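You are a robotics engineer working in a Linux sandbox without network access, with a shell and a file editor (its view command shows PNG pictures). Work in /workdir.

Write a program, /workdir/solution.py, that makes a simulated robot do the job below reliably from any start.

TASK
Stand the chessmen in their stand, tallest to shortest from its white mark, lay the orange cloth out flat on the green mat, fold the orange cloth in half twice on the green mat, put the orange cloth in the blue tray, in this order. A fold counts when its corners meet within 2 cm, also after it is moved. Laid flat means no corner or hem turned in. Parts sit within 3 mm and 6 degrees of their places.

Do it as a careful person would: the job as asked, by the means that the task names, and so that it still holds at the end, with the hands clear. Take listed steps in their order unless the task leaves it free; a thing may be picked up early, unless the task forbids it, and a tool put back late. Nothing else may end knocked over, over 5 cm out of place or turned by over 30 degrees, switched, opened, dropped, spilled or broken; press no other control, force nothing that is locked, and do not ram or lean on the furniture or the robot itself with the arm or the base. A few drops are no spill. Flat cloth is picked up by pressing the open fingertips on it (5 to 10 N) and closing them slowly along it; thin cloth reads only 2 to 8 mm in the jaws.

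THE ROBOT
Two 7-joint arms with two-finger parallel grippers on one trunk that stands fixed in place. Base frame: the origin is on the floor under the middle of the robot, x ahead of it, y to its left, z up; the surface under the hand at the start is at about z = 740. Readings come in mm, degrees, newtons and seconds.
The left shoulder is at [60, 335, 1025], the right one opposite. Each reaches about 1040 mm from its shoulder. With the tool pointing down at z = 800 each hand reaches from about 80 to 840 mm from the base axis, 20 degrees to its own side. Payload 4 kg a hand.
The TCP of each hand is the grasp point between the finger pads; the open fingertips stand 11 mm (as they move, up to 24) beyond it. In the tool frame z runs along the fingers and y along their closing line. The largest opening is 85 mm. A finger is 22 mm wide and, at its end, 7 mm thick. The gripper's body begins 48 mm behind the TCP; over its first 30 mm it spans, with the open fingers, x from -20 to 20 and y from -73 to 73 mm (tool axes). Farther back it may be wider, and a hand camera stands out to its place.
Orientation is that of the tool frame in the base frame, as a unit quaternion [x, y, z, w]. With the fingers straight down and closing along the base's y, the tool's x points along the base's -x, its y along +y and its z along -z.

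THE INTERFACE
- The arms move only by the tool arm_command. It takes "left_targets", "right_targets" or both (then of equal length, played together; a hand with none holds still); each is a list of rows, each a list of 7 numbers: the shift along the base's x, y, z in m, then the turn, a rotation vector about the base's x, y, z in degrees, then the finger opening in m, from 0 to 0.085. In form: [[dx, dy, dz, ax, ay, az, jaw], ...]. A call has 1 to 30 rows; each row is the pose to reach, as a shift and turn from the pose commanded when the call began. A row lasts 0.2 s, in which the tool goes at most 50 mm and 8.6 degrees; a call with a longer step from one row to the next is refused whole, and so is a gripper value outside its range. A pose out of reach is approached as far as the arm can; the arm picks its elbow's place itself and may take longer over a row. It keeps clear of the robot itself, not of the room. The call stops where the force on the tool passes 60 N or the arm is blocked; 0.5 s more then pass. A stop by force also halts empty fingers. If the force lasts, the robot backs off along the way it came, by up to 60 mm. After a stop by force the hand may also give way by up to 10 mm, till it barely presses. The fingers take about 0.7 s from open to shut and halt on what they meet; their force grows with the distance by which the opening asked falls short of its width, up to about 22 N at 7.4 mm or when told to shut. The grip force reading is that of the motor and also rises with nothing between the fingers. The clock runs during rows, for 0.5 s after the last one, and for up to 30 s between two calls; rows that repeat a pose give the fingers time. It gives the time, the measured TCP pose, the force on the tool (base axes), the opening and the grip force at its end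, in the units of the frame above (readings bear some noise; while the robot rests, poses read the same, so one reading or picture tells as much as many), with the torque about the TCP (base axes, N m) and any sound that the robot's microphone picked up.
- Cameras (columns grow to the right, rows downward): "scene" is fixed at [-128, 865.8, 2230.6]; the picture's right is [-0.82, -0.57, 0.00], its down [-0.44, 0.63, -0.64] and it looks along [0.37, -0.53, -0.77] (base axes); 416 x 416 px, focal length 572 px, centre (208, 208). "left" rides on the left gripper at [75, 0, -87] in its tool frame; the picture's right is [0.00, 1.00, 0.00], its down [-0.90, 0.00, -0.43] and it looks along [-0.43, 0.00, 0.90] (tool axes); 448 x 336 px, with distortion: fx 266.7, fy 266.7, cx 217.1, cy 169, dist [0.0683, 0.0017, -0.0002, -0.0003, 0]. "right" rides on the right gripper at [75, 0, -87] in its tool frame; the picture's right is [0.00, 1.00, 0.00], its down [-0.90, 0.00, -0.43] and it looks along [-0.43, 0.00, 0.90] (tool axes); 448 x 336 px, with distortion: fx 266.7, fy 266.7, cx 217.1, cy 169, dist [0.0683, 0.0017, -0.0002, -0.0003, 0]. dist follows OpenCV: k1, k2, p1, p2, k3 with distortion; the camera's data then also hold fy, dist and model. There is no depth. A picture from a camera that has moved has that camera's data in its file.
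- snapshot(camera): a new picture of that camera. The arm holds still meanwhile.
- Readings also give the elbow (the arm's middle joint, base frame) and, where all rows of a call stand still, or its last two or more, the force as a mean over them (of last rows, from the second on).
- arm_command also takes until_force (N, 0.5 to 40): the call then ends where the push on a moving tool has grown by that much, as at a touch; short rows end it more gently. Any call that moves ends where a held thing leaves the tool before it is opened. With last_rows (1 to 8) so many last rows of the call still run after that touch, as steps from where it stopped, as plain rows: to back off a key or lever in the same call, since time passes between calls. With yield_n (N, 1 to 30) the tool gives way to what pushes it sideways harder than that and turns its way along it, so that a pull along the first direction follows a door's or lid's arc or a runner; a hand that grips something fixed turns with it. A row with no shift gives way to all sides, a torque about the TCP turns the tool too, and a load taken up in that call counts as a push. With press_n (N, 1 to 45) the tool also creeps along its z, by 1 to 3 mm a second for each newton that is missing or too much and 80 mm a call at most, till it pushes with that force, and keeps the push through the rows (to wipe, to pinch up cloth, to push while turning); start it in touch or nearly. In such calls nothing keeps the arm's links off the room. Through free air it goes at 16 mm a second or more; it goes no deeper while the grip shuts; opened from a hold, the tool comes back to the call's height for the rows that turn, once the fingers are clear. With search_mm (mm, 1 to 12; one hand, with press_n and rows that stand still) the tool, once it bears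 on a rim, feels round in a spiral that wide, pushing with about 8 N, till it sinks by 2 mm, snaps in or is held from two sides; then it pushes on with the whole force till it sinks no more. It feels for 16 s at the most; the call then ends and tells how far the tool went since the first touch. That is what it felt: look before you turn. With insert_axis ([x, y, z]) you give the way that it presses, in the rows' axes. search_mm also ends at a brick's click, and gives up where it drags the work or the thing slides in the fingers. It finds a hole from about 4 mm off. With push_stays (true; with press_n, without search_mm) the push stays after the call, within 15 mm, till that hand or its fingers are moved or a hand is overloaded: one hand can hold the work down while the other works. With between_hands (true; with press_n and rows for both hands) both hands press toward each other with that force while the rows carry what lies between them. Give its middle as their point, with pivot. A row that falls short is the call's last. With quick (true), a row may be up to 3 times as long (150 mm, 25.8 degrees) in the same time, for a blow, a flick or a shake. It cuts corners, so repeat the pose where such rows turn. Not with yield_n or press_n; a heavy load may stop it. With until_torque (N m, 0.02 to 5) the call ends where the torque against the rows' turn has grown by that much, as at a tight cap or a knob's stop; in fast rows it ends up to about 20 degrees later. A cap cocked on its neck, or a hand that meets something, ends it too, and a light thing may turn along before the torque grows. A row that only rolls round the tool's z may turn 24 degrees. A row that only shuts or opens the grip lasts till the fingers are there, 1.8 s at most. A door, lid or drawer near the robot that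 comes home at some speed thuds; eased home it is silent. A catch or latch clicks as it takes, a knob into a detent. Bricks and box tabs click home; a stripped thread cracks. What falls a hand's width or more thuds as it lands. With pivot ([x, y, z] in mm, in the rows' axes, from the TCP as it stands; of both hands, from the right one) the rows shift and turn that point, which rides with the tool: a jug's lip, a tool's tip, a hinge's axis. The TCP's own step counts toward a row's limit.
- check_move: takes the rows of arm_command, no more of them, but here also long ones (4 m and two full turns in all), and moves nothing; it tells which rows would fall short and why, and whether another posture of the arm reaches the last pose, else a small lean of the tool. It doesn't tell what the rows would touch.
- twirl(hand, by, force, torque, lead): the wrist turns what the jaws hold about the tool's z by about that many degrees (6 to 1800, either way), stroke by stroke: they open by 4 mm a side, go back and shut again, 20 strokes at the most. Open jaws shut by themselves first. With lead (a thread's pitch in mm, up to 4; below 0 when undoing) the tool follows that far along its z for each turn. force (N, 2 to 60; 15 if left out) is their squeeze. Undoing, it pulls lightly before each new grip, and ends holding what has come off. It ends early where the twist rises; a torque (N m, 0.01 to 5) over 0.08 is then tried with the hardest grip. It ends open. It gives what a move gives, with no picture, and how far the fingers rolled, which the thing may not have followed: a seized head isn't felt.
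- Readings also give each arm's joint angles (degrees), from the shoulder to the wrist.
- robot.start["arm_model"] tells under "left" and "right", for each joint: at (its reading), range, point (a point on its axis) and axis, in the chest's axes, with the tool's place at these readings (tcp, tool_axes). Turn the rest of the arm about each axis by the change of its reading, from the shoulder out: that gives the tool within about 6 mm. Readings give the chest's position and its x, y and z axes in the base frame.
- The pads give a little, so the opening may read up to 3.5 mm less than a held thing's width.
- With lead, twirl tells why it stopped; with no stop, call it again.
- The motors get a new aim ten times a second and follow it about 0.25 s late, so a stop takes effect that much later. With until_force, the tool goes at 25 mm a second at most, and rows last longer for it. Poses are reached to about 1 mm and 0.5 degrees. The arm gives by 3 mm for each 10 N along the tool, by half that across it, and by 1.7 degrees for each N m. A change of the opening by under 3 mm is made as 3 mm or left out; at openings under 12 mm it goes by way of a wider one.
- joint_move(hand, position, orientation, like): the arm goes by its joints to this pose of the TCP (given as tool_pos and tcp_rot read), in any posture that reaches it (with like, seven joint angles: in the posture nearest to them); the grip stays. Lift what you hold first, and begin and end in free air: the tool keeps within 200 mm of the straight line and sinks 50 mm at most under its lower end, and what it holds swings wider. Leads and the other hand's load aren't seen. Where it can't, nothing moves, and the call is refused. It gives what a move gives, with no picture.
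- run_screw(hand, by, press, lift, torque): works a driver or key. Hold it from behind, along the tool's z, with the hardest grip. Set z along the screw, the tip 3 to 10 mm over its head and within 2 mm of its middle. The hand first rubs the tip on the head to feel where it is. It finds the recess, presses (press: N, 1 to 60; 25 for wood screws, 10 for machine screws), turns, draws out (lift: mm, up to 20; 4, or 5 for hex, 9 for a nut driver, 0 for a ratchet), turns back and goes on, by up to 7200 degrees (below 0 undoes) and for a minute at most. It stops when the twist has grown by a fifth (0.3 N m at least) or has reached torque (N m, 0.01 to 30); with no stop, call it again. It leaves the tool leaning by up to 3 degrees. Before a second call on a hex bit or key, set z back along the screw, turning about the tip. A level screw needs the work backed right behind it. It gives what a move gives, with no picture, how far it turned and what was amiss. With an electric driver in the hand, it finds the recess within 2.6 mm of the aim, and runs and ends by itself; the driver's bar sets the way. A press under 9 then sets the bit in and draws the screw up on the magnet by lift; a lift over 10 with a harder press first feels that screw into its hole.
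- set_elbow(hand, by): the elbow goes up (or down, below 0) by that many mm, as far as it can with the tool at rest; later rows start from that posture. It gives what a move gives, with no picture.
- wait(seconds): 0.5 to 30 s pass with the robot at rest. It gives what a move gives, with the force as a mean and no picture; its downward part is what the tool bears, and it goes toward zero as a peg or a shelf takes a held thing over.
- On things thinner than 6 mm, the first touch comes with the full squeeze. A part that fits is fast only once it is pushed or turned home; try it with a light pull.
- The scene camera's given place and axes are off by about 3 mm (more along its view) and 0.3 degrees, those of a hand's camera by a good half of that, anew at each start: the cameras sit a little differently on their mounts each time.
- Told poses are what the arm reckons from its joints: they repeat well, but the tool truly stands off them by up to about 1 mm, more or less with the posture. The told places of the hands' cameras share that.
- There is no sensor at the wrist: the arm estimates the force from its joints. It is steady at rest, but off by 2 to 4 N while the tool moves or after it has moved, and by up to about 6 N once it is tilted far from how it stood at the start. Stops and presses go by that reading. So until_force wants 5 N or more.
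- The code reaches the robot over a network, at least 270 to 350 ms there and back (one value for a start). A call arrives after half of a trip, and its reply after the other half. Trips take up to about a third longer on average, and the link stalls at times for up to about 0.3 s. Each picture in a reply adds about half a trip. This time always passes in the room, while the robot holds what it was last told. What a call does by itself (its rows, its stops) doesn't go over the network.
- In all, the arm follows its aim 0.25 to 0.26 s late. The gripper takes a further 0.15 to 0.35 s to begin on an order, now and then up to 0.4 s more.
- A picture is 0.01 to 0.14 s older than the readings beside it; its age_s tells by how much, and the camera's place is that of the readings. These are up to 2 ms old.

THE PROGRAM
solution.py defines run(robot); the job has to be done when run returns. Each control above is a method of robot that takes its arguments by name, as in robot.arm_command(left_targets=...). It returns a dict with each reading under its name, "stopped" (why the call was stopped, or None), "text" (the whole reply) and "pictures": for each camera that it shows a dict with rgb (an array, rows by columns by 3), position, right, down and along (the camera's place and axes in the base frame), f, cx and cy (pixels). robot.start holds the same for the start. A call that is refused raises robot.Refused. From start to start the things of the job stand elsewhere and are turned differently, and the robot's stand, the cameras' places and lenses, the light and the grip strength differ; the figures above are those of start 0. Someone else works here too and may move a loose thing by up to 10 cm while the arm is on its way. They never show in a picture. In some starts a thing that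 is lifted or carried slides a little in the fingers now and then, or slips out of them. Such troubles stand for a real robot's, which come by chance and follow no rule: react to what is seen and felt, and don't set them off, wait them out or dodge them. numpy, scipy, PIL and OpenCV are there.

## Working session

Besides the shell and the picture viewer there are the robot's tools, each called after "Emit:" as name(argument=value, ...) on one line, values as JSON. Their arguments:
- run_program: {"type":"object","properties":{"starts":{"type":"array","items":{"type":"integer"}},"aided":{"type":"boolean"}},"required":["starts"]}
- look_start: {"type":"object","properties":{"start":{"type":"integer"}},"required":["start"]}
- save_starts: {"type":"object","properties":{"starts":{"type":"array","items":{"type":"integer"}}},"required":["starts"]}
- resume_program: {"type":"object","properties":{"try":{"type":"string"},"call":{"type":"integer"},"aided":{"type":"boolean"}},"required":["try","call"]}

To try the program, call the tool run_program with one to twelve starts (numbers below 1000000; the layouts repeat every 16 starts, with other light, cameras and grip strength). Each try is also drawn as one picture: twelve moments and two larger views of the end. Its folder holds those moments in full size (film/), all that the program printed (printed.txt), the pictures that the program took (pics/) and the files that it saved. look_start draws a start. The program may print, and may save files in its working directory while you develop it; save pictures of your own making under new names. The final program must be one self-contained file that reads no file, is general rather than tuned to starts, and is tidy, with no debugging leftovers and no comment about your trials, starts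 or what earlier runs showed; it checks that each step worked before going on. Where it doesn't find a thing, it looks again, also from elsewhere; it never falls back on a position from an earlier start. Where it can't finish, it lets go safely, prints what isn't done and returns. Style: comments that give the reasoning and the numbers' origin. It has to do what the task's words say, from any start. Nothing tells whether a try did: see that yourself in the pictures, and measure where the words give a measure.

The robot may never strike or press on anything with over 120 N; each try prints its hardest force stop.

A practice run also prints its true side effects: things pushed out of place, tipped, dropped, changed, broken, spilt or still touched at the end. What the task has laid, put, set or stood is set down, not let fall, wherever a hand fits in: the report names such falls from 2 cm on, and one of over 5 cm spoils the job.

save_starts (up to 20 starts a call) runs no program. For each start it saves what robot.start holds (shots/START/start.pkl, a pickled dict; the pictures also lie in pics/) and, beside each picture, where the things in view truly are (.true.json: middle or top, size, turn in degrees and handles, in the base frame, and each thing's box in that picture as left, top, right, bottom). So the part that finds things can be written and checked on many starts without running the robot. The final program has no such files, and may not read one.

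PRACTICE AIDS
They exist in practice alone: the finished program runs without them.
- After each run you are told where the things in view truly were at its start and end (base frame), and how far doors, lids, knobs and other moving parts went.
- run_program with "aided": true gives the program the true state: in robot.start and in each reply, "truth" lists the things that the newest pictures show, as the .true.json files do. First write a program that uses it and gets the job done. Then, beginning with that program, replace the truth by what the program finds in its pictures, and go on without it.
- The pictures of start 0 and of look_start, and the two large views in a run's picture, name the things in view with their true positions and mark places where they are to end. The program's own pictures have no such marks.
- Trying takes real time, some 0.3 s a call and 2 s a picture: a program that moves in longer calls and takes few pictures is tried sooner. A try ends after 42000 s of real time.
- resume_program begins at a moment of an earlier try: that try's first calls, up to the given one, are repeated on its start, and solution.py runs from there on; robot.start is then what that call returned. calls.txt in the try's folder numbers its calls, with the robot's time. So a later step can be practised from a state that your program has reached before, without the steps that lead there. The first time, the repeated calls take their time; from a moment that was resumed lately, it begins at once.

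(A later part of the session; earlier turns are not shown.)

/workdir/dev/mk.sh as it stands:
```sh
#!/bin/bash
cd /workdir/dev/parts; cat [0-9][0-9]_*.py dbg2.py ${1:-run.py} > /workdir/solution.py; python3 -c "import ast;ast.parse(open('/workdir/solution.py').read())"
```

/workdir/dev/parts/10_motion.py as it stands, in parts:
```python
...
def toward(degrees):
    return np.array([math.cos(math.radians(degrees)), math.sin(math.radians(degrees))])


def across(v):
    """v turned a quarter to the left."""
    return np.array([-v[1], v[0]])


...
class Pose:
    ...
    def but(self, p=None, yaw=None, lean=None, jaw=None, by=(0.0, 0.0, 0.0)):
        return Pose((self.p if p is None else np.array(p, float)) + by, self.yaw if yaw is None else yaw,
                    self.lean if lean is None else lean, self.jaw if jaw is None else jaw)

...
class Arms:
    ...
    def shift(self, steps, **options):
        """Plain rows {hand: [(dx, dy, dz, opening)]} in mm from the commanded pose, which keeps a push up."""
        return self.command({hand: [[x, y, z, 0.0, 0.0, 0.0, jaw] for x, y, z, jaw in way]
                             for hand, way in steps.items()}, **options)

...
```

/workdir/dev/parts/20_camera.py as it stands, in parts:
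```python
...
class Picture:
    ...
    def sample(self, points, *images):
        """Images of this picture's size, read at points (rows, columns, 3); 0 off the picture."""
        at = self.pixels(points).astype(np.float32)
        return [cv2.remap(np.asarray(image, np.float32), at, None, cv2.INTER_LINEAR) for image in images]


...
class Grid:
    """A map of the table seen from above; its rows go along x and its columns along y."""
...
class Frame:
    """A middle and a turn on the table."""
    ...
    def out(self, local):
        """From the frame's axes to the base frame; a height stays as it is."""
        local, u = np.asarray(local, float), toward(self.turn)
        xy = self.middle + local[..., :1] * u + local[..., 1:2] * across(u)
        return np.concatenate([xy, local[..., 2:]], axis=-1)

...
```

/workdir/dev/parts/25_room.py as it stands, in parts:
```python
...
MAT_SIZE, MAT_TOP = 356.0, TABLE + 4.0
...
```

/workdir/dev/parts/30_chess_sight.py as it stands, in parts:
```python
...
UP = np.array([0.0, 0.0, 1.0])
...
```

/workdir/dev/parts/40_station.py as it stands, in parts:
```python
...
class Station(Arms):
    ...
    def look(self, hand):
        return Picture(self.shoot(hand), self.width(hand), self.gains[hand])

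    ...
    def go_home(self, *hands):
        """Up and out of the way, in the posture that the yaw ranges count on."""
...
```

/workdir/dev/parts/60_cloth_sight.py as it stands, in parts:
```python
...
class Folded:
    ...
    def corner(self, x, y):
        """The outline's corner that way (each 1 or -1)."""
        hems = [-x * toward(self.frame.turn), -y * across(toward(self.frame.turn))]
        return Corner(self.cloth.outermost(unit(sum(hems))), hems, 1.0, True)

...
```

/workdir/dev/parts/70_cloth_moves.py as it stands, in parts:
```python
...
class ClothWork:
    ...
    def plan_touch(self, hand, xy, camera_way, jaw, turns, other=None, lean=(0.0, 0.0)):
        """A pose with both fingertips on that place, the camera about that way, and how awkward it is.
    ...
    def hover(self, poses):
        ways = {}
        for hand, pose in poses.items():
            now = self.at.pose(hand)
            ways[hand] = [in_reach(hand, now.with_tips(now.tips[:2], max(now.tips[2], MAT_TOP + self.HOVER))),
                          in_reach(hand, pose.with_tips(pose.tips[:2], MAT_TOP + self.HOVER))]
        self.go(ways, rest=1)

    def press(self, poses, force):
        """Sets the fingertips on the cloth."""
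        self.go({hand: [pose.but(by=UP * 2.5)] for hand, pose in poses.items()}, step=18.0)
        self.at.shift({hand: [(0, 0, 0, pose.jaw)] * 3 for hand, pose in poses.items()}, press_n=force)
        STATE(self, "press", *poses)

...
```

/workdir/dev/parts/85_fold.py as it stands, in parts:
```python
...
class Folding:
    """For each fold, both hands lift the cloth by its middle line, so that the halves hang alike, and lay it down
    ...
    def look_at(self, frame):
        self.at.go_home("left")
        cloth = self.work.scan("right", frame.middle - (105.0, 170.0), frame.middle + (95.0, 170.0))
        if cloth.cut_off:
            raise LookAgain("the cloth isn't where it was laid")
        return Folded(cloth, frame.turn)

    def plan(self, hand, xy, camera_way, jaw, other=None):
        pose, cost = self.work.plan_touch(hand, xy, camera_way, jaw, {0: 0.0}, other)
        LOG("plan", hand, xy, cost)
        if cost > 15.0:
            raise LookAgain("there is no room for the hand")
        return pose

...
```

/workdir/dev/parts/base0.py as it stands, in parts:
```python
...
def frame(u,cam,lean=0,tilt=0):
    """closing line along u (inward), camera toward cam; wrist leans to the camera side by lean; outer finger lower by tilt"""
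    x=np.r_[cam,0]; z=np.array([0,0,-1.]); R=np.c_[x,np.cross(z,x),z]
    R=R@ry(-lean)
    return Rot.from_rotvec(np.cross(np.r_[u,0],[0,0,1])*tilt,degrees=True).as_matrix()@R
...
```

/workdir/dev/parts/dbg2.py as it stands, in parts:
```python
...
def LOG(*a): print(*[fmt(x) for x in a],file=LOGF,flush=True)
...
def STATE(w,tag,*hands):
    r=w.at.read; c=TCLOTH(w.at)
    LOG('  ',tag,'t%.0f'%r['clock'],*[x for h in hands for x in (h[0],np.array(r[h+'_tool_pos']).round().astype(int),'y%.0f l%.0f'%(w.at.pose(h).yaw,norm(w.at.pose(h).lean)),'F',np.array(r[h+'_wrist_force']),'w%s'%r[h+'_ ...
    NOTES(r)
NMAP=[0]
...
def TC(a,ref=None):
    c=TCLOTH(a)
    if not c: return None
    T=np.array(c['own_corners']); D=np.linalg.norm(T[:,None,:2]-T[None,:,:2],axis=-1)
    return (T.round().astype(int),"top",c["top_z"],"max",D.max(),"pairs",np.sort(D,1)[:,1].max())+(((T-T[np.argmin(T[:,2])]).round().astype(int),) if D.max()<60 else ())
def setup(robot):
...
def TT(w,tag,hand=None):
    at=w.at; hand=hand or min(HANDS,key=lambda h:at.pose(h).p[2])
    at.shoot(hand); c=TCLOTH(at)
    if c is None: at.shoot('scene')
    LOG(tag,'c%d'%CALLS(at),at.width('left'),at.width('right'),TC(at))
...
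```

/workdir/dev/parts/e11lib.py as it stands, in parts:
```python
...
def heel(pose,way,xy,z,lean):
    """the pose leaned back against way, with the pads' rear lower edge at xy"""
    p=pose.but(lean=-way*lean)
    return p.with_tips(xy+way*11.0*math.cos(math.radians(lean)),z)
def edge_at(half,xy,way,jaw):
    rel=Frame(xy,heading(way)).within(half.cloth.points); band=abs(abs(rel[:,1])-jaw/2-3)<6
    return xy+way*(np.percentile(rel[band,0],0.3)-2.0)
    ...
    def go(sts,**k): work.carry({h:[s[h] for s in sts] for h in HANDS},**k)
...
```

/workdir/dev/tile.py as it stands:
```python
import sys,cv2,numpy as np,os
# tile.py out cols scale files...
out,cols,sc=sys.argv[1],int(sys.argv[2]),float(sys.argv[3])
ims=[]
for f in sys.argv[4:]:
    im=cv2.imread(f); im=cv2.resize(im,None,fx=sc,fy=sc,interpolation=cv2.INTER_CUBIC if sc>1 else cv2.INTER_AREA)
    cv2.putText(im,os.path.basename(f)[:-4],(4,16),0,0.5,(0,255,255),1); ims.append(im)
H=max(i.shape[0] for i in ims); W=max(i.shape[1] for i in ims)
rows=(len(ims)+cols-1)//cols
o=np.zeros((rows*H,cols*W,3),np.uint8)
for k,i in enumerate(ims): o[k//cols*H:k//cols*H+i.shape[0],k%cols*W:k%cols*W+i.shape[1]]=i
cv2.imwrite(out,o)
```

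```bash
cd /workdir; cat dev/parts/dbg2.py dev/parts/run.py dev/parts/r2.py dev/parts/r3.py; cat dev/e11v.sh dev/wz.py dev/sm.py dev/lg.sh
```

```text
import re,pickle
np.set_printoptions(precision=1,suppress=True,linewidth=250)
LOGF=open('log.txt','w')
def fmt(v):
    if isinstance(v,(float,np.floating)): return '%.2f'%v
    if isinstance(v,(list,tuple)): return '['+' '.join(fmt(x) for x in v)+']'
    return re.sub(r'\s+',' ',str(v)).replace('[ ','[')
def LOG(*a): print(*[fmt(x) for x in a],file=LOGF,flush=True)
def NOTES(r):
    for l in r['text'].split('\n'):
        if not l.startswith(('left_','right_','chest','clock','taken')) and 'joints allow' not in l and 'as much as was asked' not in l: LOG('    >',l[:200])
def TRUE(a,tag,name,*v):
    r=a.read; h='left'
    t=[(np.array(x['centre']),x['tilt'] if 'brass' in x['name'] else x['yaw']) for x in r.get('truth',[]) if ('brass' in x['name'] and name in x['name']) or 'stand' in x['name']]
    LOG(tag,name,'t%.0f'%r['clock'],np.array(r[h+'_tool_pos']),'w%s'%r[h+'_width'],*v,'|',t)
    NOTES(r)
def TCLOTH(a):
    t=[x for x in a.read.get('truth',[]) if 'cloth' in x['name']]
    return t[0] if t else None
def STATE(w,tag,*hands):
    r=w.at.read; c=TCLOTH(w.at)
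    LOG('  ',tag,'t%.0f'%r['clock'],*[x for h in hands for x in (h[0],np.array(r[h+'_tool_pos']).round().astype(int),'y%.0f l%.0f'%(w.at.pose(h).yaw,norm(w.at.pose(h).lean)),'F',np.array(r[h+'_wrist_force']),'w%s'%r[h+'_width'])])
    NOTES(r)
NMAP=[0]
def MAP(w,m,tag,pictures=None):
    c=TCLOTH(w.at); cs=m.corners(); NMAP[0]+=1
    a=np.ascontiguousarray(m.rgb.copy())
    px=lambda p:tuple(int(round(v)) for v in (np.array(p[:2])-m.grid.low)[::-1])
    for k in cs:
        if k.score>0.3:
            for h in k.hems: cv2.line(a,px(k.tip),px(k.tip+h*22),(0,255,0) if k.free else (0,255,255),1)
            cv2.putText(a,'%.2f'%k.score,px(k.tip+[-4,4]),0,0.45,(255,255,255),1)
    T=np.array(c['own_corners']) if c else None
    for t in (T if c else []): cv2.circle(a,px(t),4,(255,0,255),1)
    cv2.putText(a,'%d %s t%.0f o%.2f'%(NMAP[0],tag,w.at.read['clock'],m.openness),(3,a.shape[0]-6),0,0.5,(255,255,0),1)
    cv2.imwrite('map_%03d_%s.jpg'%(NMAP[0],tag),np.clip(a,0,255).astype(np.uint8)[...,::-1],[1,90])
    if pictures: pickle.dump(dict(pics=[dict(p.__dict__,rgb=np.float16(p.rgb),soft=None,brass=None,free=np.uint8(p.free)) for p in pictures],low=m.grid.low,shape=m.cloth.shape,truth=c,mat=w.at.mat.middle),open('map_%03d_%s.pkl'%(NMAP[0],tag),'wb'))
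    LOG('MAP',NMAP[0],tag,'t%.0f'%w.at.read['clock'],'open',m.openness,[(k.tip.round().astype(int),k.score,'F' if k.free else '', ('e%.0f'%np.linalg.norm(T[:,:2]-k.tip,axis=1).min()) if c else '') for k in cs[:5]],'|',c and (T.round().astype(int),c['top_z'],c['lies_open']))
def TC(a,ref=None):
    c=TCLOTH(a)
    if not c: return None
    T=np.array(c['own_corners']); D=np.linalg.norm(T[:,None,:2]-T[None,:,:2],axis=-1)
    return (T.round().astype(int),"top",c["top_z"],"max",D.max(),"pairs",np.sort(D,1)[:,1].max())+(((T-T[np.argmin(T[:,2])]).round().astype(int),) if D.max()<60 else ())
def setup(robot):
    at=Station(robot); at.gains={h:np.array([1.15,1.2,1.25]) for h in HANDS}
    at.shoot('scene'); T=at.read['truth']
    get=lambda n,k:[t for t in T if n in t['name'] and k in t]
    mat=get('green mat','top')[0]['top'][:2]
    at.mat=Frame(mat,0.0); at.leaflet=Frame((mat[0]+178,mat[1]+300),0.0)
    pts=[leaflet_points(at.leaflet)]
    for t in get('stand','centre'):
        pts.append(Frame(t['centre'][:2],t['yaw']).out(np.moveaxis(np.mgrid[-130:131:10,-26:27:13,760:761],0,-1).reshape(-1,3)))
    for t in get('brass','centre'):
        pts.append(np.array([[t['centre'][0]+a,t['centre'][1]+b,z] for a in(-10,10) for b in(-10,10) for z in np.arange(760,2*t['centre'][2]-752,10)]))
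    w=ClothWork(at,np.concatenate([p for p in pts if len(p)]))
    tr=get('tray','centre'); w.tray=Frame(tr[0]['centre'][:2],wrap(tr[0]['yaw'],90.0)) if tr else Frame((mat[0]-60,mat[1]-340),0.0)
    LOG('setup',mat,w.tray.middle,w.tray.turn,len(w.fixed))
    at.go_home('left')
    at.move('right',in_reach('right',Pose((mat[0]-80,mat[1]-120,1040),0,jaw=at.jaw['right'])))
    at.gains={h:white_balance([at.shoot('right')]) for h in HANDS}
    return at,w
def TT(w,tag,hand=None):
    at=w.at; hand=hand or min(HANDS,key=lambda h:at.pose(h).p[2])
    at.shoot(hand); c=TCLOTH(at)
    if c is None: at.shoot('scene')
    LOG(tag,'c%d'%CALLS(at),at.width('left'),at.width('right'),TC(at))
def CALLS(at): return round(at.read['clock'])
def run(robot):
    at=Station(robot)
    at.get_bearings()
    chess=Chess(at)
    try: chess.run(); print('chess',at.read['clock'])
    except GiveUp as e: print(e)
    w=ClothWork(at,chess.obstacles())
    class Stop(Exception): pass
    old=w.scan
    def scan(*a):
        m=old(*a)
        if at.read['clock']>LIMIT: raise Stop
        return m
    w.scan=scan
    f=Folding(w)
    try:
        for _ in range(4):
            flat=Spreading(w).run(); print('flat',at.read['clock']); LOG('FLAT')
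            try:
                f.pack(f.twice(f.once(flat))); print('DONE',at.read['clock']); break
            except LookAgain as why:
                print(why,at.read['clock']); LOG('FOLD FAILED',why); w.put_down()
                if ONCE: break
    except Stop: print('time')
    at.go_home(*HANDS)
LIMIT,ONCE=1700,False
def run(robot):
    at,w=setup(robot); f=Folding(w)
    flat=Outline(w.scan_mat())
    try: f.pack(f.twice(f.once(flat))); print('DONE')
    except LookAgain as why: print(why); LOG('FAILED',why)
def run(robot):
    at,w=setup(robot); f=Folding(w)
    half=f.look_at(Frame(at.mat.out((-40.0,-7.0)),0.0))
    try:
        p=f.twice(half); C=p.corner(1,-1); yaw=f.scoop(C)
        h0=heading(-C.inward); c=at.pose('right').tips[:2]+C.inward*100
        def st(h,r=115): return w.carrying('right',c+toward(h)*r,40.0,yaw+h-h0,toward(h)*30)
        w.carry({'right':[st(h0,140)]},step=10.0); c=c+toward(h0)*25
        for k,step in enumerate((20.0,6.0,6.0)):
            w.carry({'right':[st(h0-30*k-a) for a in (10,20,30)]},step=step,rest=1); at.shoot('right')
            T=np.array(TCLOTH(at)['own_corners'])[:,:2].mean(axis=0); t=at.pose('right').tips[:2]
            LOG('PIVOT',h0-30*k-30,heading(t-T),norm(t-T),T,TC(at)[3:])
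    except LookAgain as why: print(why); LOG('FAILED',why)
#!/bin/bash
cd /workdir; dev/lg.sh "" "^[A-Za-z]|shut|wedged|rolled|>" | cut -c1-200 | grep -v -E "^(MAP|plan|None|setup|HALF)"; d=$(ls -d runs/* | tail -1); python3 dev/tile.py dev/v.png ${C:-4} ${S:-0.7} $(ls $d/pics/*.png | grep -v scene | sed -n "${1:-7,22p}")
import cv2,numpy as np,glob,sys
rows=[]
for d in sys.argv[1:]:
    fs=sorted(glob.glob(f'runs/{d}_*/pics/*_left.png'))[1:4]
    rows.append(np.hstack([cv2.resize((255*(cv2.imread(f)[170:250,130:305]/200.)**0.6).clip(0,255).astype(np.uint8),None,fx=2.4,fy=2.4,interpolation=cv2.INTER_CUBIC) for f in fs]))
cv2.imwrite('dev/v.png',np.vstack(rows))
import sys,re
# sm.py rundirs : the folding's key lines, short
for d in sys.argv[1:]:
    L=open(d+'/log.txt').read().split('\n'); print('==',d)
    k=[i for i,l in enumerate(L) if l.startswith('FLAT')]
    for l in L[k[0] if k else 0:]:
        m=re.match(r'(UP|DOWN3|DOWN|LET GO3|LET GO|BACK|PINCHED H|PINCHED C|PINCHED3|STAGE3|OVER3) c(\d+) (\S+) (\S+) (.*)',l)
        if m:
            t=m.group(1); r=m.group(5); mx=re.search(r'top (\S+) max (\S+) pairs ([\d.]+)(.*)\]$',r)
            if t in('UP','DOWN','DOWN3') or not mx: continue
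            print('  ',t,'w',m.group(3),m.group(4),'top',mx.group(1)[:3],'max',mx.group(2),'pairs',mx.group(3),mx.group(4) if float(mx.group(2))<60 else r[:r.index(' top')] if t in('LET GO','BACK') else '')
        elif re.match(r'(HEADING|lies on|REFUSED|BARED|IN TRAY|FOLD FAILED|FAILED|MISSED|FLAT|plain)',l) or (l.startswith('    >') and k): print('  ',l[:150])
#!/bin/bash
# lg.sh [run glob] [pattern]: the newest run's log without the plain moves
d=${1:-$(ls -d /workdir/runs/* | tail -1)}
grep -v "^  go t" $d/log.txt | grep -E "${2:-.}" | cut -c1-${W:-250}
```

```bash
cd /workdir; cat dev/parts/40_station.py; cat runs/097_start58/calls.txt | tail -60 | cut -c1-150; dev/lg.sh runs/097_start58 | cut -c1-220 | tail -50
```

```text
# ---- The robot at its table

class LookAgain(Exception):
    """Things aren't as they were last seen."""


class Station(Arms):
    """The arms with their cameras, and what stays put around them: the mat and the leaflet."""
    POSTURE = [-30.0, 28.0, -55.0, 95.0, 25.0, 72.0, 115.0]        # elbow outward and up; both arms read alike
    VIEWS = {"left": ((370, 300, 15), (580, 300, 15), (520, 150, 90), (520, 380, 90)),         # x, y, yaw
             "right": ((620, -300, -10), (560, -40, 0), (370, -60, 0), (370, -280, -10))}

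    def __init__(self, robot):
        super().__init__(robot)
        self.gains, self.mat, self.leaflet = {}, None, None

    def shoot(self, hand):
        reply = self.robot.snapshot(camera=hand)
        self.read["truth"] = reply.get("truth", [])  # DEBUG
        return reply["pictures"][hand]

    def look(self, hand):
        return Picture(self.shoot(hand), self.width(hand), self.gains[hand])

    def survey(self, hand, turn=0, views=None):
        """Wide views from over the hand's side of the table; each further turn takes them from other places."""
        shift = toward(100.0 * turn) * min(turn, 2) * 25.0
        shots = []
        for x, y, yaw in views or self.VIEWS[hand]:
            xy = np.array([x, y]) + shift
            pose = Pose((*xy, 1060.0), np.clip(yaw, *yaw_range(hand, xy)), jaw=self.jaw[hand])
            self.move(hand, in_reach(hand, pose))
            shots.append(self.shoot(hand))
        if hand not in self.gains:
            self.gains[hand] = white_balance(shots)
        return [Picture(shot, self.width(hand), self.gains[hand]) for shot in shots]

    def get_bearings(self):
        self.go_home(*HANDS)
        for turn in range(3):
            pictures = self.survey("right", turn)
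            self.go_home("right")
            pictures += self.survey("left", turn)
            self.mat, self.leaflet = find_flat(pictures, green, MAT_TOP, MAT_SIZE), find_leaflet(pictures)
            LOG("mat", self.mat and (self.mat.middle, self.mat.turn), "leaflet", self.leaflet and (self.leaflet.middle, self.leaflet.turn))
            if self.mat is not None:
                return
        raise GiveUp("the green mat isn't in view")

    def past_mat(self, xy):
        """How far beyond the mat's edge that is; below 0 on the mat."""
        return np.abs(self.mat.within(xy)).max(axis=-1) - MAT_SIZE / 2

    def ground(self, xy):
        return np.where(self.past_mat(xy) < 0, MAT_TOP, TABLE)

    def on_leaflet(self, xy):
        """Whether a place lies behind the leaflet's foot, where its printed chessmen would seem to be."""
        if self.leaflet is None:
            return False
        ahead, along = self.leaflet.within(xy)
        return ahead > -6.0 and abs(along) < LEAFLET_WIDTH / 2 + ahead

    def home(self, hand):
        return Pose((380.0, 420.0 * SIDE[hand], 1040.0), 50.0 * SIDE[hand], jaw=self.jaw[hand])

    def go_home(self, *hands):
        """Up and out of the way, in the posture that the yaw ranges count on."""
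        for hand in hands:
            now, home = self.pose(hand), self.home(hand)
            if norm(now.p - home.p) < 5.0 and abs(now.yaw - home.yaw) < 5.0:
                continue
            if now.p[2] < 950:
                self.move(hand, in_reach(hand, now.but(p=(*now.p[:2], 960.0))))
            try:
                self.note(self.robot.joint_move(hand=hand, position=list(home.p), like=self.POSTURE,
                                                orientation=list(Rotation.from_matrix(home.axes).as_quat())))
            except self.robot.Refused as error:
                LOG("joint_move refused", error)
                self.move(hand, home)
293 588.5 s snapshot
294 591.0 s arm_command
295 592.5 s arm_command
296 592.9 s snapshot
297 598.0 s arm_command
298 600.1 s arm_command
299 601.6 s arm_command
300 610.9 s arm_command
301 613.3 s arm_command
302 613.7 s snapshot
303 614.2 s snapshot
304 616.6 s arm_command
305 617.0 s snapshot
306 617.6 s snapshot
307 621.2 s arm_command
308 625.5 s arm_command
309 625.9 s snapshot
310 626.4 s snapshot
311 629.5 s arm_command
312 629.8 s snapshot
313 630.4 s snapshot
314 634.3 s arm_command
315 635.4 s arm_command
316 640.2 s joint_move
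317 646.2 s arm_command
318 647.9 s arm_command
319 648.3 s snapshot
320 650.9 s arm_command
321 651.3 s snapshot
322 654.3 s arm_command
323 654.7 s snapshot
324 657.1 s joint_move
325 662.3 s arm_command
326 664.4 s arm_command
327 666.5 s arm_command
328 668.0 s arm_command
329 672.6 s arm_command
330 674.5 s arm_command
331 677.1 s arm_command
332 677.5 s snapshot
333 678.0 s snapshot
334 680.5 s arm_command
335 680.8 s snapshot
336 681.4 s snapshot
337 686.9 s arm_command
338 688.7 s arm_command
339 692.9 s arm_command
340 693.3 s snapshot
341 693.8 s snapshot
342 697.2 s arm_command
343 697.6 s snapshot
344 698.1 s snapshot
345 701.6 s arm_command
346 702.8 s arm_command
347 708.4 s joint_move
348 713.7 s arm_command
349 715.1 s arm_command
350 715.5 s snapshot
351 718.1 s arm_command
352 718.5 s snapshot
setup [612.00 -80.00] [556. -390.] -5.00 901
MAP 1 scan t571 open 0.50 [[[497 60] 0.99 F e0] [[498 -239] 0.99 F e3]] | [[[501 -237 747] [497 60 745] [497 61 747] [498 -235 756]] 758.00 0.53]
HALF c571 30.00 85.20 [[[501 -237 747] [497 60 745] [497 61 747] [498 -235 756]] top 758.00 max 298.03 pairs 3.61]
HEM [493. -89.3] [646. -88.]
plan left [493. -89.3] 0.00
  press t585 l [482 -89 768] y0 l25 F [0.2 -1. 1.2] w46.4
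GAPS [14.2 15.2 15.5 15.2] hem at [495.8 -89. ] tips z 744.32
  wedged t588 l [492 -90 768] y0 l25 F [-2.5 -0.7 2.2] w46.4
WEDGED c588 46.40 85.20 [[[501 -237 747] [497 60 745] [499 60 747] [500 -235 756]] top 756.00 max 297.03 pairs 2.24]
  rolled t591 l [501 -90 770] y0 l25 F [-0.6 -0.9 -0.7] w46.4
  rolled t592 l [502 -90 770] y0 l25 F [-4.5 0.4 6.7] w46.8
STEPPED c592 46.80 85.20 [[[501 -237 747] [497 60 745] [498 58 747] [501 -234 755]] top 755.00 max 297.03 pairs 3.00]
right 0.00
  press t602 r [641 -88 767] y-180 l0 F [-4.2 -1.8 5.8] w46.4
  shut t611 l [504 -89 771] y0 l25 F [-1.1 1. 7.5] w6.5 r [642 -90 770] y-180 l0 F [-0.8 -3.4 6.6] w4.3
PINCHED c613 3.60 1.60 [[[507 -216 747] [500 38 745] [502 37 747] [508 -213 756]] top 788.00 max 254.10 pairs 3.16]
UP c617 3.60 1.60 [[[503 -97 763] [502 -84 762] [504 -76 767] [508 -104 770]] top 914.00 max 28.28 pairs 8.60 [[1 -13 1] [0 0 0] [2 8 5] [6 -20 8]]]
DOWN c626 3.60 1.60 [[[505 32 745] [502 33 747] [504 30 749] [504 24 745]] top 775.00 max 9.22 pairs 6.00 [[0 0 0] [-3 1 2] [-1 -2 4] [-1 -8 0]]]
LET GO c630 21.60 21.60 [[[505 32 745] [502 33 747] [504 30 749] [504 24 745]] top 768.00 max 9.22 pairs 6.00 [[0 0 0] [-3 1 2] [-1 -2 4] [-1 -8 0]]]
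MAP 2 scan t651 open 0.25 [[[505 30] 0.99 F e1]] | [[[505 32 745] [502 33 747] [504 30 749] [504 24 745]] 768.00 0.26]
JUDGE [502.7 31.8] [504.8 29.3] [148. 154.] 0.00 [[[505 32 745] [502 33 747] [504 30 749] [504 24 745]] top 768.00 max 9.22 pairs 6.00 [[0 0 0] [-3 1 2] [-1 -2 4] [-1 -8 0]]]
plain [148. 154.] 0.95 0
tray [554.5 -390. ] -5.20
left [529.7 -121.5] 1.00 [-10. 0.] -0.00
right [613.2 -118.5] 1.00 [10. 0.] -180.00
  press t668 l [527 -109 768] y-0 l11 F [-3.2 1.5 9.7] w50.9 r [616 -106 768] y-180 l10 F [-0.6 -2.7 7.9] w50.4
None
  shut t674 l [530 -94 773] y-0 l12 F [-0.8 -4.6 9.3] w13.2 r [618 -90 771] y-180 l11 F [-0.8 -2.3 10. ] w14.4
  lifted t677 l [527 -75 791] y-0 l12 F [-0.6 -0.2 -1.7] w5.2 r [615 -72 792] y-180 l12 F [-0.5 -0.5 0.4] w13.7
PINCHED3 c677 5.20 13.70 [[[503 44 745] [501 45 748] [497 31 749] [502 36 745]] top 788.00 max 14.56 pairs 7.07 [[0 0 0] [-2 1 3] [-6 -13 4] [-1 -8 0]]]
UP c680 5.20 13.70 [[[503 -60 775] [511 -53 774] [505 -45 802] [511 -71 776]] top 930.00 max 26.68 pairs 13.60 [[-8 -7 1] [0 0 0] [-6 8 28] [0 -18 2]]]
DOWN c693 5.20 13.70 [[[477 -461 749] [490 -464 745] [476 -432 745] [486 -463 758]] top 776.00 max 34.93 pairs 29.02 [[-13 3 4] [0 0 0] [-14 32 0] [-4 1 13]]]
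LET GO c697 22.10 21.60 [[[477 -462 749] [490 -464 745] [476 -432 745] [486 -464 759]] top 771.00 max 34.93 pairs 30.02 [[-13 2 4] [0 0 0] [-14 32 0] [-4 0 14]]]
MAP 3 scan t718 open 0.26 [[[487 -467] 0.50  e3]] | [[[477 -462 749] [490 -464 745] [476 -432 745] [486 -464 759]] 771.00 0.27]
JUDGE [477. -459.4] [486.4 -464.3] [152.2 161.3] -8.00 [[[477 -462 749] [490 -464 745] [476 -432 745] [486 -464 759]] top 771.00 max 34.93 pairs 30.02 [[-13 2 4] [0 0 0] [-14 32 0] [-4 0 14]]]
IN TRAY [-74.4 -87.4] [77. 78.8] -2.80
plain [152.2 161.3] 0.92 0
```

```bash
cd /workdir; grep -n -A3 -E '^\s*def ' dev/old_85_fold_b.py dev/old_85_fold_c.py | grep -E 'def |"""' | cut -c1-220; grep -n -E '^def ' dev/parts/e9lib.py dev/parts/e[1-8].py dev/parts/e6a.py dev/parts/e9x.py dev/parts/e9y.py | cut -c1-170; cat dev/parts/e9r.py | cut -c1-200 | head -70
```

```text
dev/old_85_fold_b.py:11:    def __init__(self, work):
dev/old_85_fold_b.py:14:    def plan_edge(self, hand, place, way, camera_way, lean, other):
dev/old_85_fold_b.py-15-        """The pose to gather an edge from at that place; the hand leans toward its camera."""
dev/old_85_fold_b.py:20:    def turn_over(self, poses, holds, goals, under):
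dev/old_85_fold_b.py-21-        """Carries an edge over in an arc, its points holds onto goals. under: the height of what lies there."""
dev/old_85_fold_b.py:37:    def T(self, tag):  # DEBUG
dev/old_85_fold_b.py:41:    def once(self, flat):
dev/old_85_fold_b.py:52:    def upper(self, half):
dev/old_85_fold_b.py:77:    def lower(self, stack):
dev/old_85_fold_b.py:94:    def look_at(self, middle):
dev/old_85_fold_b.py:97:    def iron(self, packet):
dev/old_85_fold_b.py:107:    def pack(self, packet):
dev/old_85_fold_c.py:12:    def __init__(self, work):
dev/old_85_fold_c.py:15:    def look_at(self, frame):
dev/old_85_fold_c.py:22:    def align(self, folded, goals, within=60.0):
dev/old_85_fold_c.py-23-        """Draws the top layer's corners onto those goals, the corners under them. Gives the last look."""
dev/old_85_fold_c.py:40:    def plan_edge(self, hand, place, way, camera_way, lean=0.0, other=None, gathered=GATHERED):
dev/old_85_fold_c.py-41-        """The pose to gather an edge from at that place; the hand leans toward its camera."""
dev/old_85_fold_c.py:46:    def turn_over(self, poses, holds, goals, under):
dev/old_85_fold_c.py-47-        """Carries an edge over in an arc, its points holds onto goals. under: the height of what lies there."""
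dev/old_85_fold_c.py:65:    def T(self, tag):  # DEBUG
dev/old_85_fold_c.py:69:    def once(self, flat):
dev/old_85_fold_c.py:85:    def turn_side(self, half, stack):
dev/old_85_fold_c.py-86-        """Both hands take the right edge: one at the top layer's corner, one at the crease. They stand so near to
dev/old_85_fold_c.py-87-        each other that their cameras point apart, and one leans away."""
dev/old_85_fold_c.py:110:    def open_flap(self, packet, stack):
dev/old_85_fold_c.py-111-        """Turns the top layer's corner over onto the stack. A flap too short to pinch springs open when the shut
dev/old_85_fold_c.py-112-        fingers brush it, just high enough to pass over four flat layers."""
dev/old_85_fold_c.py:128:    def twice(self, half):
dev/old_85_fold_c.py-129-        """The lower layer's corner isn't held, so it may stay behind as a flap."""
dev/old_85_fold_c.py:142:    def find_tray(self):
dev/old_85_fold_c.py:151:    def pack(self, packet):
dev/old_85_fold_c.py-152-        """Draws the cloth by its last crease over the table and the tray's rim. Lifted, it would hang open."""
dev/parts/e9lib.py:1:def lay_along(w,hands,way,drop,ends,yaws,leans):
dev/parts/e9lib.py:10:def fold1(w,flat,off=0.0):
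dev/parts/e9lib.py:20:def scoop(w,poses,inward,tilt,jaw0,gain=0.5,force=10.0):
dev/parts/e9lib.py:31:def fold2(w,half,gather=39.0,tilt=3.2,jaw0=46.0,unfolds=37.0):
dev/parts/e9lib.py:52:def fold2m(w,f,half,push=18.0,lean=25.0,edge_in=4.0,crease_in=6.0,jaw=50.0):
dev/parts/e9lib.py:79:def tilted(pose,inward,jaw,step,inner):
dev/parts/e9lib.py:87:def sweep(w,poses,inward,inners,steps,jaw0=44.0,force=10.0,stages=((40,36,32,28),(24,20,16,12))):
dev/parts/e9lib.py:111:def fold2s(w,half,gather=38.0,unfolds=37.0):
dev/parts/e1.py:2:def run(robot):
dev/parts/e2.py:1:def run(robot):
dev/parts/e3.py:1:def setup(robot,mat):
dev/parts/e3.py:4:def run(robot):
dev/parts/e4.py:1:def setup(robot):
dev/parts/e4.py:10:def limit(w,seconds):
dev/parts/e4.py:17:def run(robot):
dev/parts/e5.py:1:def run(robot):
dev/parts/e6.py:1:def run(robot):
dev/parts/e7.py:1:def trial(at,w,hand,tip,inner,jaw,force,side):
dev/parts/e7.py:12:def run(robot):
dev/parts/e8.py:1:def run(robot):
dev/parts/e6a.py:1:def rolled(pose, axis, angle):
dev/parts/e6a.py:6:def run(robot):
dev/parts/e9x.py:1:def zoom(w,hand,centre,tag,half=(40,70)):
dev/parts/e9x.py:8:def retreat(w,crease,u,v,by=24.0):
dev/parts/e9x.py:17:def lay2(w,way,ends,poses,tip=45.0):
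dev/parts/e9x.py:25:def foldx(w,half,overlap=6.5,jaw=44.0):
dev/parts/e9x.py:48:def run(robot):
dev/parts/e9y.py:1:def zoom(w,hand,centre,tag,half=(40,70)):
dev/parts/e9y.py:8:def retreat(w,crease,u,v,by=24.0):
dev/parts/e9y.py:17:def lay2(w,way,ends,poses,tip=45.0):
dev/parts/e9y.py:25:def foldx(w,half,overlap=6.5,jaw=44.0):
dev/parts/e9y.py:48:def pack2(w,f,packet,gather=40.0,tip=30.0):
dev/parts/e9y.py:60:def run(robot):
def zoom(w,hand,centre,tag,half=(40,70)):
    pic=w.at.look(hand); g=Grid(np.array(centre)-half,np.array(centre)+half,0.25)
    rgb,=pic.sample(g.at(MAT_TOP+1.5),pic.rgb)
    a=np.clip(255*(rgb/200.)**0.7,0,255).astype(np.uint8)[::-1,::-1].copy()
    for k in range(-40,41,10): cv2.line(a,(0,int((half[0]-k)*4)),(12 if k else 30,int((half[0]-k)*4)),(255,255,255),1)
    cv2.putText(a,tag,(40,16),0,0.5,(255,255,0),1)
    NMAP[0]+=1; cv2.imwrite('map_%03d_z.jpg'%NMAP[0],a[...,::-1]); return pic
def retreat(w,crease,u,v,by=24.0):
    at=w.at
    R,cost=w.plan_touch('right',crease-u*36.0,v,50.0,{0:0.0},at.home('left'))
    w.hover({'right':R}); w.press({'right':R},8.0)
    rows=[]
    for k,j in enumerate(np.arange(46,49-by,-4)): rows+=[(*u*2*k,0,j),(*u*2*(k+1),0,j)]
    at.shift({'right':rows},press_n=8.0); STATE(w,'held','right')
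    now=at.pose('right')
    at.shift({'right':[(0,0,5,j)]*2+[(0,0,5,50.0)]*2+[(0,0,30,50.0),(0,0,60,50.0)]}); STATE(w,'off','right')
def lay2(w,way,ends,poses,tip=45.0):
    at=w.at
    def pose(h,back,z,l): return in_reach(h,poses[h].but(lean=poses[h].lean+way*l,jaw=0.0).with_tips(ends[h]-way*back,MAT_TOP+z))
    w.carry({h:[in_reach(h,at.pose(h).with_tips(at.pose(h).tips[:2],MAT_TOP+150))] for h in HANDS},step=25.0,rest=1); TT(w,'UP','right')
    w.carry({h:[pose(h,200,138,0)] for h in HANDS},step=20.0,rest=3)
    w.carry({h:[pose(h,*a) for a in ((150,120,5),(100,90,20),(60,52,35),(30,26,tip),(0,12,tip))] for h in HANDS},step=20.0,rest=1); TT(w,'DOWN','right')
    ax={h:-at.pose(h).axes[:,2] for h in HANDS}
    at.shift({h:[(0,0,0,20.0)]*3+[(*ax[h]*d,20.0) for d in (10,25,40,70)] for h in HANDS}); TT(w,'LET GO','right')
def foldx(w,half,overlap=6.5,jaw=44.0,pull=22.0):
    at=w.at; u=toward(half.frame.turn); v=across(u)
    c=lambda x,y:half.corner(x,y).tip
    hem,crease=(c(-1,1)+c(-1,-1))/2,(c(1,1)+c(1,-1))/2
    R,cost=w.plan_touch('right',crease-u*14,u,50.0,{0:0.0})
    w.hover({'right':R}); w.press({'right':R},7.0)
    at.shift({'right':[(0,0,0,j) for j in (40.0,28.0,14.0,0.0,0.0,0.0)]},press_n=7.0); STATE(w,'shut','right')
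    at.shift({'right':[(0,0,z,0.0) for z in (3.0,3.0,6.0,8.0)]}); TT(w,'PINCHED C','right')
    R=at.pose('right'); w.carry({'right':[R.but(lean=u*15).with_tips(R.tips[:2]+u*pull,MAT_TOP+10)]},step=5.0,rest=1); TT(w,'BACK','right')
    L,cost=w.plan_touch('left',hem+u*(overlap-11),-u,jaw,{0:0.0})
    w.hover({'left':L}); w.go({'left':[L.but(by=(-15,0,30))]},rest=1); pic=zoom(w,'left',hem,'retreated')
    close=ClothMap([pic],hem-(50,100),hem+(70,100))
    rel=half.frame.within(close.points)-half.frame.within(hem); mid=rel[(abs(rel[:,1])<jaw/2+8)&(abs(rel[:,1])>jaw/2-6)]
    moved=np.percentile(mid[:,0],0.3); LOG('lower moved',moved); hem=hem+u*(moved-3.0)
    L,cost=w.plan_touch('left',hem+u*(overlap-11),-u,jaw,{0:0.0})
    w.go({'left':[L.but(by=UP*20)]},rest=1); w.press({'left':L},7.0); TT(w,'PRESSED','left')
    at.shift({'left':[(0,0,0,j) for j in (36.0,26.0,14.0,0.0,0.0,0.0)]},press_n=7.0); STATE(w,'shut','left')
    at.shift({'left':[(0,0,z,0.0) for z in (3.0,3.0,6.0,6.0)]}); TT(w,'PINCHED H','left')
    now=at.pose('left'); L=now.but(lean=-u*18).with_tips(now.tips[:2],MAT_TOP+5); w.go({'left':[L]})
    w.carry({'right':[R.with_tips(R.tips[:2]-u*3,MAT_TOP+10)]},step=5.0,rest=1); TT(w,'FORTH','left')
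    poses={'left':L,'right':R}
    ends={h:poses[h].tips[:2]-v*(half.frame.within(poses[h].tips[:2])[1]+20) for h in HANDS}
    lay2(w,-v,ends,poses)
    w.go({h:[in_reach(h,at.pose(h).but(lean=poses[h].lean,by=(0.0,120.0*SIDE[h],120.0)))] for h in HANDS})
    return Frame(half.frame.out((0,30)),half.frame.turn)
def pack2(w,f,packet,gather=40.0,tip=30.0):
    at=w.at; tray=w.tray; C=packet.corner(1,-1); d=C.inward
    pose,cost=w.plan_touch('right',C.tip+d*(gather-25),-across(d),50.0,{0:0.0}); LOG('C',C.tip,cost,pose.yaw)
    sweep(w,{'right':pose},d,{'right':C.tip+d*gather},{'right':3.5},jaw0=50.0,stages=((46,42,38,34,30),(26,22,18,14))); TT(w,'PINCHED3','right')
    now=at.pose('right'); h0=heading(-d); h1=tray.turn-135.0
    end=tray.middle+toward(h1)*(104-gather); mid=end-toward(h1)*250
    def st(xy,z,h,l): return w.carrying('right',xy,z,pose.yaw+h-h0,toward(h)*l)
    w.carry({'right':[st(now.tips[:2]-d*20,60,h0,tip),st(mid-toward(h1)*30+toward(h1+90)*-30,70,h0-20,tip),st(mid,70,h1+20,tip),st(mid+toward(h1)*80,60,h1,tip)]},step=20.0); TT(w,'OVER3','right')
    w.carry({'right':[st(end-toward(h1)*b,z,h1,tip) for b,z in ((80,50),(30,34),(0,14))]},step=15.0,rest=1); TT(w,'DOWN3','right')
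    ax=-at.pose('right').axes[:,2]
    at.shift({'right':[(0,0,0,24.0)]*3+[(*ax*d,24.0) for d in (10,25,40,70)]}); TT(w,'LET GO3','right')
    p=f.look_at(tray); LOG('IN TRAY',tray.within(p.cloth.points).min(axis=0),tray.within(p.cloth.points).max(axis=0))
def run(robot):
    at,w=setup(robot); f=Folding(w)
    half=f.look_at(Frame(at.mat.out((-40.0,-7.0)),0.0))
    f.look_at(foldx(w,half))
```

```bash
cd /workdir; cat > dev/parts/e12r.py <<'EOF'
def zoom(w,hand,centre,tag,half=(30,50)):
    pic=w.at.look(hand); g=Grid(np.array(centre)-half,np.array(centre)+half,0.25)
    rgb,=pic.sample(g.at(MAT_TOP+1.5),pic.rgb)
    a=np.clip(255*(rgb/200.)**0.7,0,255).astype(np.uint8)[::-1,::-1].copy()
    for k in range(-30,31,5): cv2.line(a,(0,int((half[0]-k)*4)),(8 if k%10 else 16 if k else 40,int((half[0]-k)*4)),(255,255,255),1)
    cv2.putText(a,tag,(40,16),0,0.5,(255,255,0),1)
    NMAP[0]+=1; cv2.imwrite('z_%03d.jpg'%NMAP[0],a[...,::-1]); LOG(tag,TC(w.at)); return pic
def run(robot):
    at,w=setup(robot); f=Folding(w); work=w
    half=f.look_at(Frame(at.mat.out((-40.0,-7.0)),0.0)); TT(w,'HALF','right')
    way=toward(half.frame.turn); side=across(way); jaw=46.0
    hem,crease=((half.corner(x,1).tip+half.corner(x,-1).tip)/2 for x in (-1,1))
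    hem=edge_at(half,hem,way,jaw); crease=edge_at(half,crease,-way,jaw); LOG('HEM',hem,crease)
    at.go_home('right')
    up=f.plan('left',hem,-way,jaw)
    left=heel(up,way,hem-way*28,MAT_TOP+12,25.0)
    work.hover({'left':left}); work.go({'left':[left]},step=18.0,rest=2); zoom(w,'left',hem,'start')
    for inn,force in ((30.0,2.0),(50.0,5.0)):
        right,cost=work.plan_touch('right',crease-way*inn,way,jaw,{0:0.0},None,way*0); LOG('right',cost)
        work.hover({'right':right}); work.press({'right':right.but(by=UP*3)},force)
        for k in range(3):
            at.shift({'right':[(*way*d,0,jaw) for d in (2.0,4.0,6.0,6.0,6.0)]},press_n=force); STATE(w,'slid','right'); zoom(w,'left',hem,'in %.0f f %.0f slid %d'%(inn,force,6*k+6))
        at.shift({'right':[(0,0,z,jaw) for z in (5.0,15.0,30.0)]}); zoom(w,'left',hem,'off')
EOF
cat > dev/e12.sh <<'EOF'
#!/bin/bash
cd /workdir; cat dev/parts/e11lib.py dev/parts/${1:-e12r.py} > dev/parts/e11.py; bash dev/mk.sh e11.py; python3 dev/undef.py
EOF
bash dev/e12.sh
```

```text
(no output)
```

Emit:
resume_program(try="063_start58", call=276, aided=true)

```text
start 58: the program ran to its end; ended at 617 s after 36 calls; force stops 0; side effects: none; picture: runs/102_start58/film.png
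truly, at the start (base frame, mm): walnut display stand middle [637.0, 287.0, 750.0], turned -81.0 degrees; brass king middle [475.0, 137.0, 780.0], turned -68.0 degrees; brass queen middle [476.0, 380.0, 775.0], turned 122.0 degrees; brass bishop middle [550.0, 230.0, 770.0], turned -24.0 degrees; brass rook middle [550.0, 143.0, 765.0], turned 138.0 degrees; brass pawn middle [481.0, 196.0, 761.0], turned 138.0 degrees; brass pawn middle [460.0, 331.0, 761.0], turned -12.0 degrees; orange cloth middle [835.0, -335.0, 758.0], its own corners [[755.0, -291.0, 749.0], [752.0, -386.0, 751.0], [935.0, -331.0, 741.0], [875.0, -206.0, 741.0]], 35% lying open; green mat top [612.0, -80.0, 744.0], turned 90.0 degrees; blue tray top [556.0, -390.0, 744.0], turned 85.0 degrees; blue tray middle [556.0, -390.0, 752.0], turned -95.0 degrees
truly, at the end (base frame, mm): walnut display stand middle [637.0, 288.0, 750.0], turned -82.0 degrees; brass king middle [622.0, 392.0, 792.0], turned -52.0 degrees; brass queen middle [628.0, 350.0, 787.0], turned 142.0 degrees; brass bishop middle [634.0, 309.0, 782.0], turned -4.0 degrees; brass rook middle [640.0, 267.0, 777.0], turned 157.0 degrees; brass pawn middle [646.0, 226.0, 773.0], turned 155.0 degrees; brass pawn middle [652.0, 184.0, 773.0], turned 4.0 degrees; orange cloth middle [574.0, -88.0, 747.0], its own corners [[501.0, -237.0, 748.0], [497.0, 60.0, 745.0], [505.0, 52.0, 747.0], [513.0, -228.0, 757.0]], 53% lying open; green mat top [612.0, -80.0, 744.0], turned 90.0 degrees; blue tray top [556.0, -390.0, 744.0], turned 85.0 degrees; blue tray middle [556.0, -390.0, 752.0], turned -95.0 degrees; chessmen leaflet middle [886.0, 220.0, 873.0], turned -90.0 degrees
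```

```bash
cd /workdir; dev/lg.sh "" | cut -c1-170 | grep -v -E "^(MAP|plan|setup)"; python3 dev/tile.py dev/v.png 3 1 runs/102_start58/z_*.jpg
```

```text
HALF c571 30.00 85.20 [[[501 -237 747] [497 60 745] [497 61 747] [498 -235 756]] top 758.00 max 298.03 pairs 3.61]
HEM [493. -89.3] [646. -88.]
start [[[501 -237 747] [497 60 745] [497 61 747] [498 -235 756]] top 758.00 max 298.03 pairs 3.61]
right 0.00
  press t593 r [616 -88 771] y-180 l0 F [1.3 0.9 1.8] w46.4
  slid t595 r [621 -89 770] y-180 l0 F [0.4 2. -0.1] w46.4
in 30 f 2 slid 6 [[[501 -237 747] [497 60 745] [498 60 747] [499 -235 756]] top 756.00 max 297.03 pairs 2.83]
  slid t597 r [628 -88 768] y-180 l0 F [-1.1 1.4 3.3] w46.4
in 30 f 2 slid 12 [[[501 -237 747] [497 60 745] [498 59 747] [501 -234 756]] top 756.00 max 297.03 pairs 3.00]
  slid t600 r [633 -88 768] y-180 l0 F [0.4 0.2 2.1] w46.4
in 30 f 2 slid 18 [[[501 -237 747] [497 60 745] [499 57 747] [502 -233 757]] top 757.00 max 297.03 pairs 4.12]
off [[[501 -237 747] [497 60 745] [499 58 747] [502 -233 757]] top 757.00 max 297.03 pairs 4.12]
right 0.00
  press t607 r [596 -88 767] y-180 l0 F [-2.1 -1.9 5. ] w46.4
  slid t609 r [601 -86 767] y-180 l0 F [-2.9 -0.7 4.9] w46.4
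in 50 f 5 slid 6 [[[501 -237 747] [497 60 745] [500 56 747] [504 -230 757]] top 757.00 max 297.03 pairs 7.62]
  slid t612 r [607 -87 768] y-180 l0 F [-2.6 -0.1 6.6] w46.4
in 50 f 5 slid 12 [[[501 -237 748] [497 60 745] [503 54 747] [509 -228 758]] top 759.00 max 297.03 pairs 12.04]
  slid t614 r [613 -87 767] y-180 l0 F [-2.5 -0.2 5.5] w46.4
in 50 f 5 slid 18 [[[501 -237 748] [497 60 745] [505 52 747] [513 -227 758]] top 761.00 max 297.03 pairs 15.62]
off [[[501 -237 748] [497 60 745] [505 52 747] [513 -228 757]] top 761.00 max 297.03 pairs 15.00]
```

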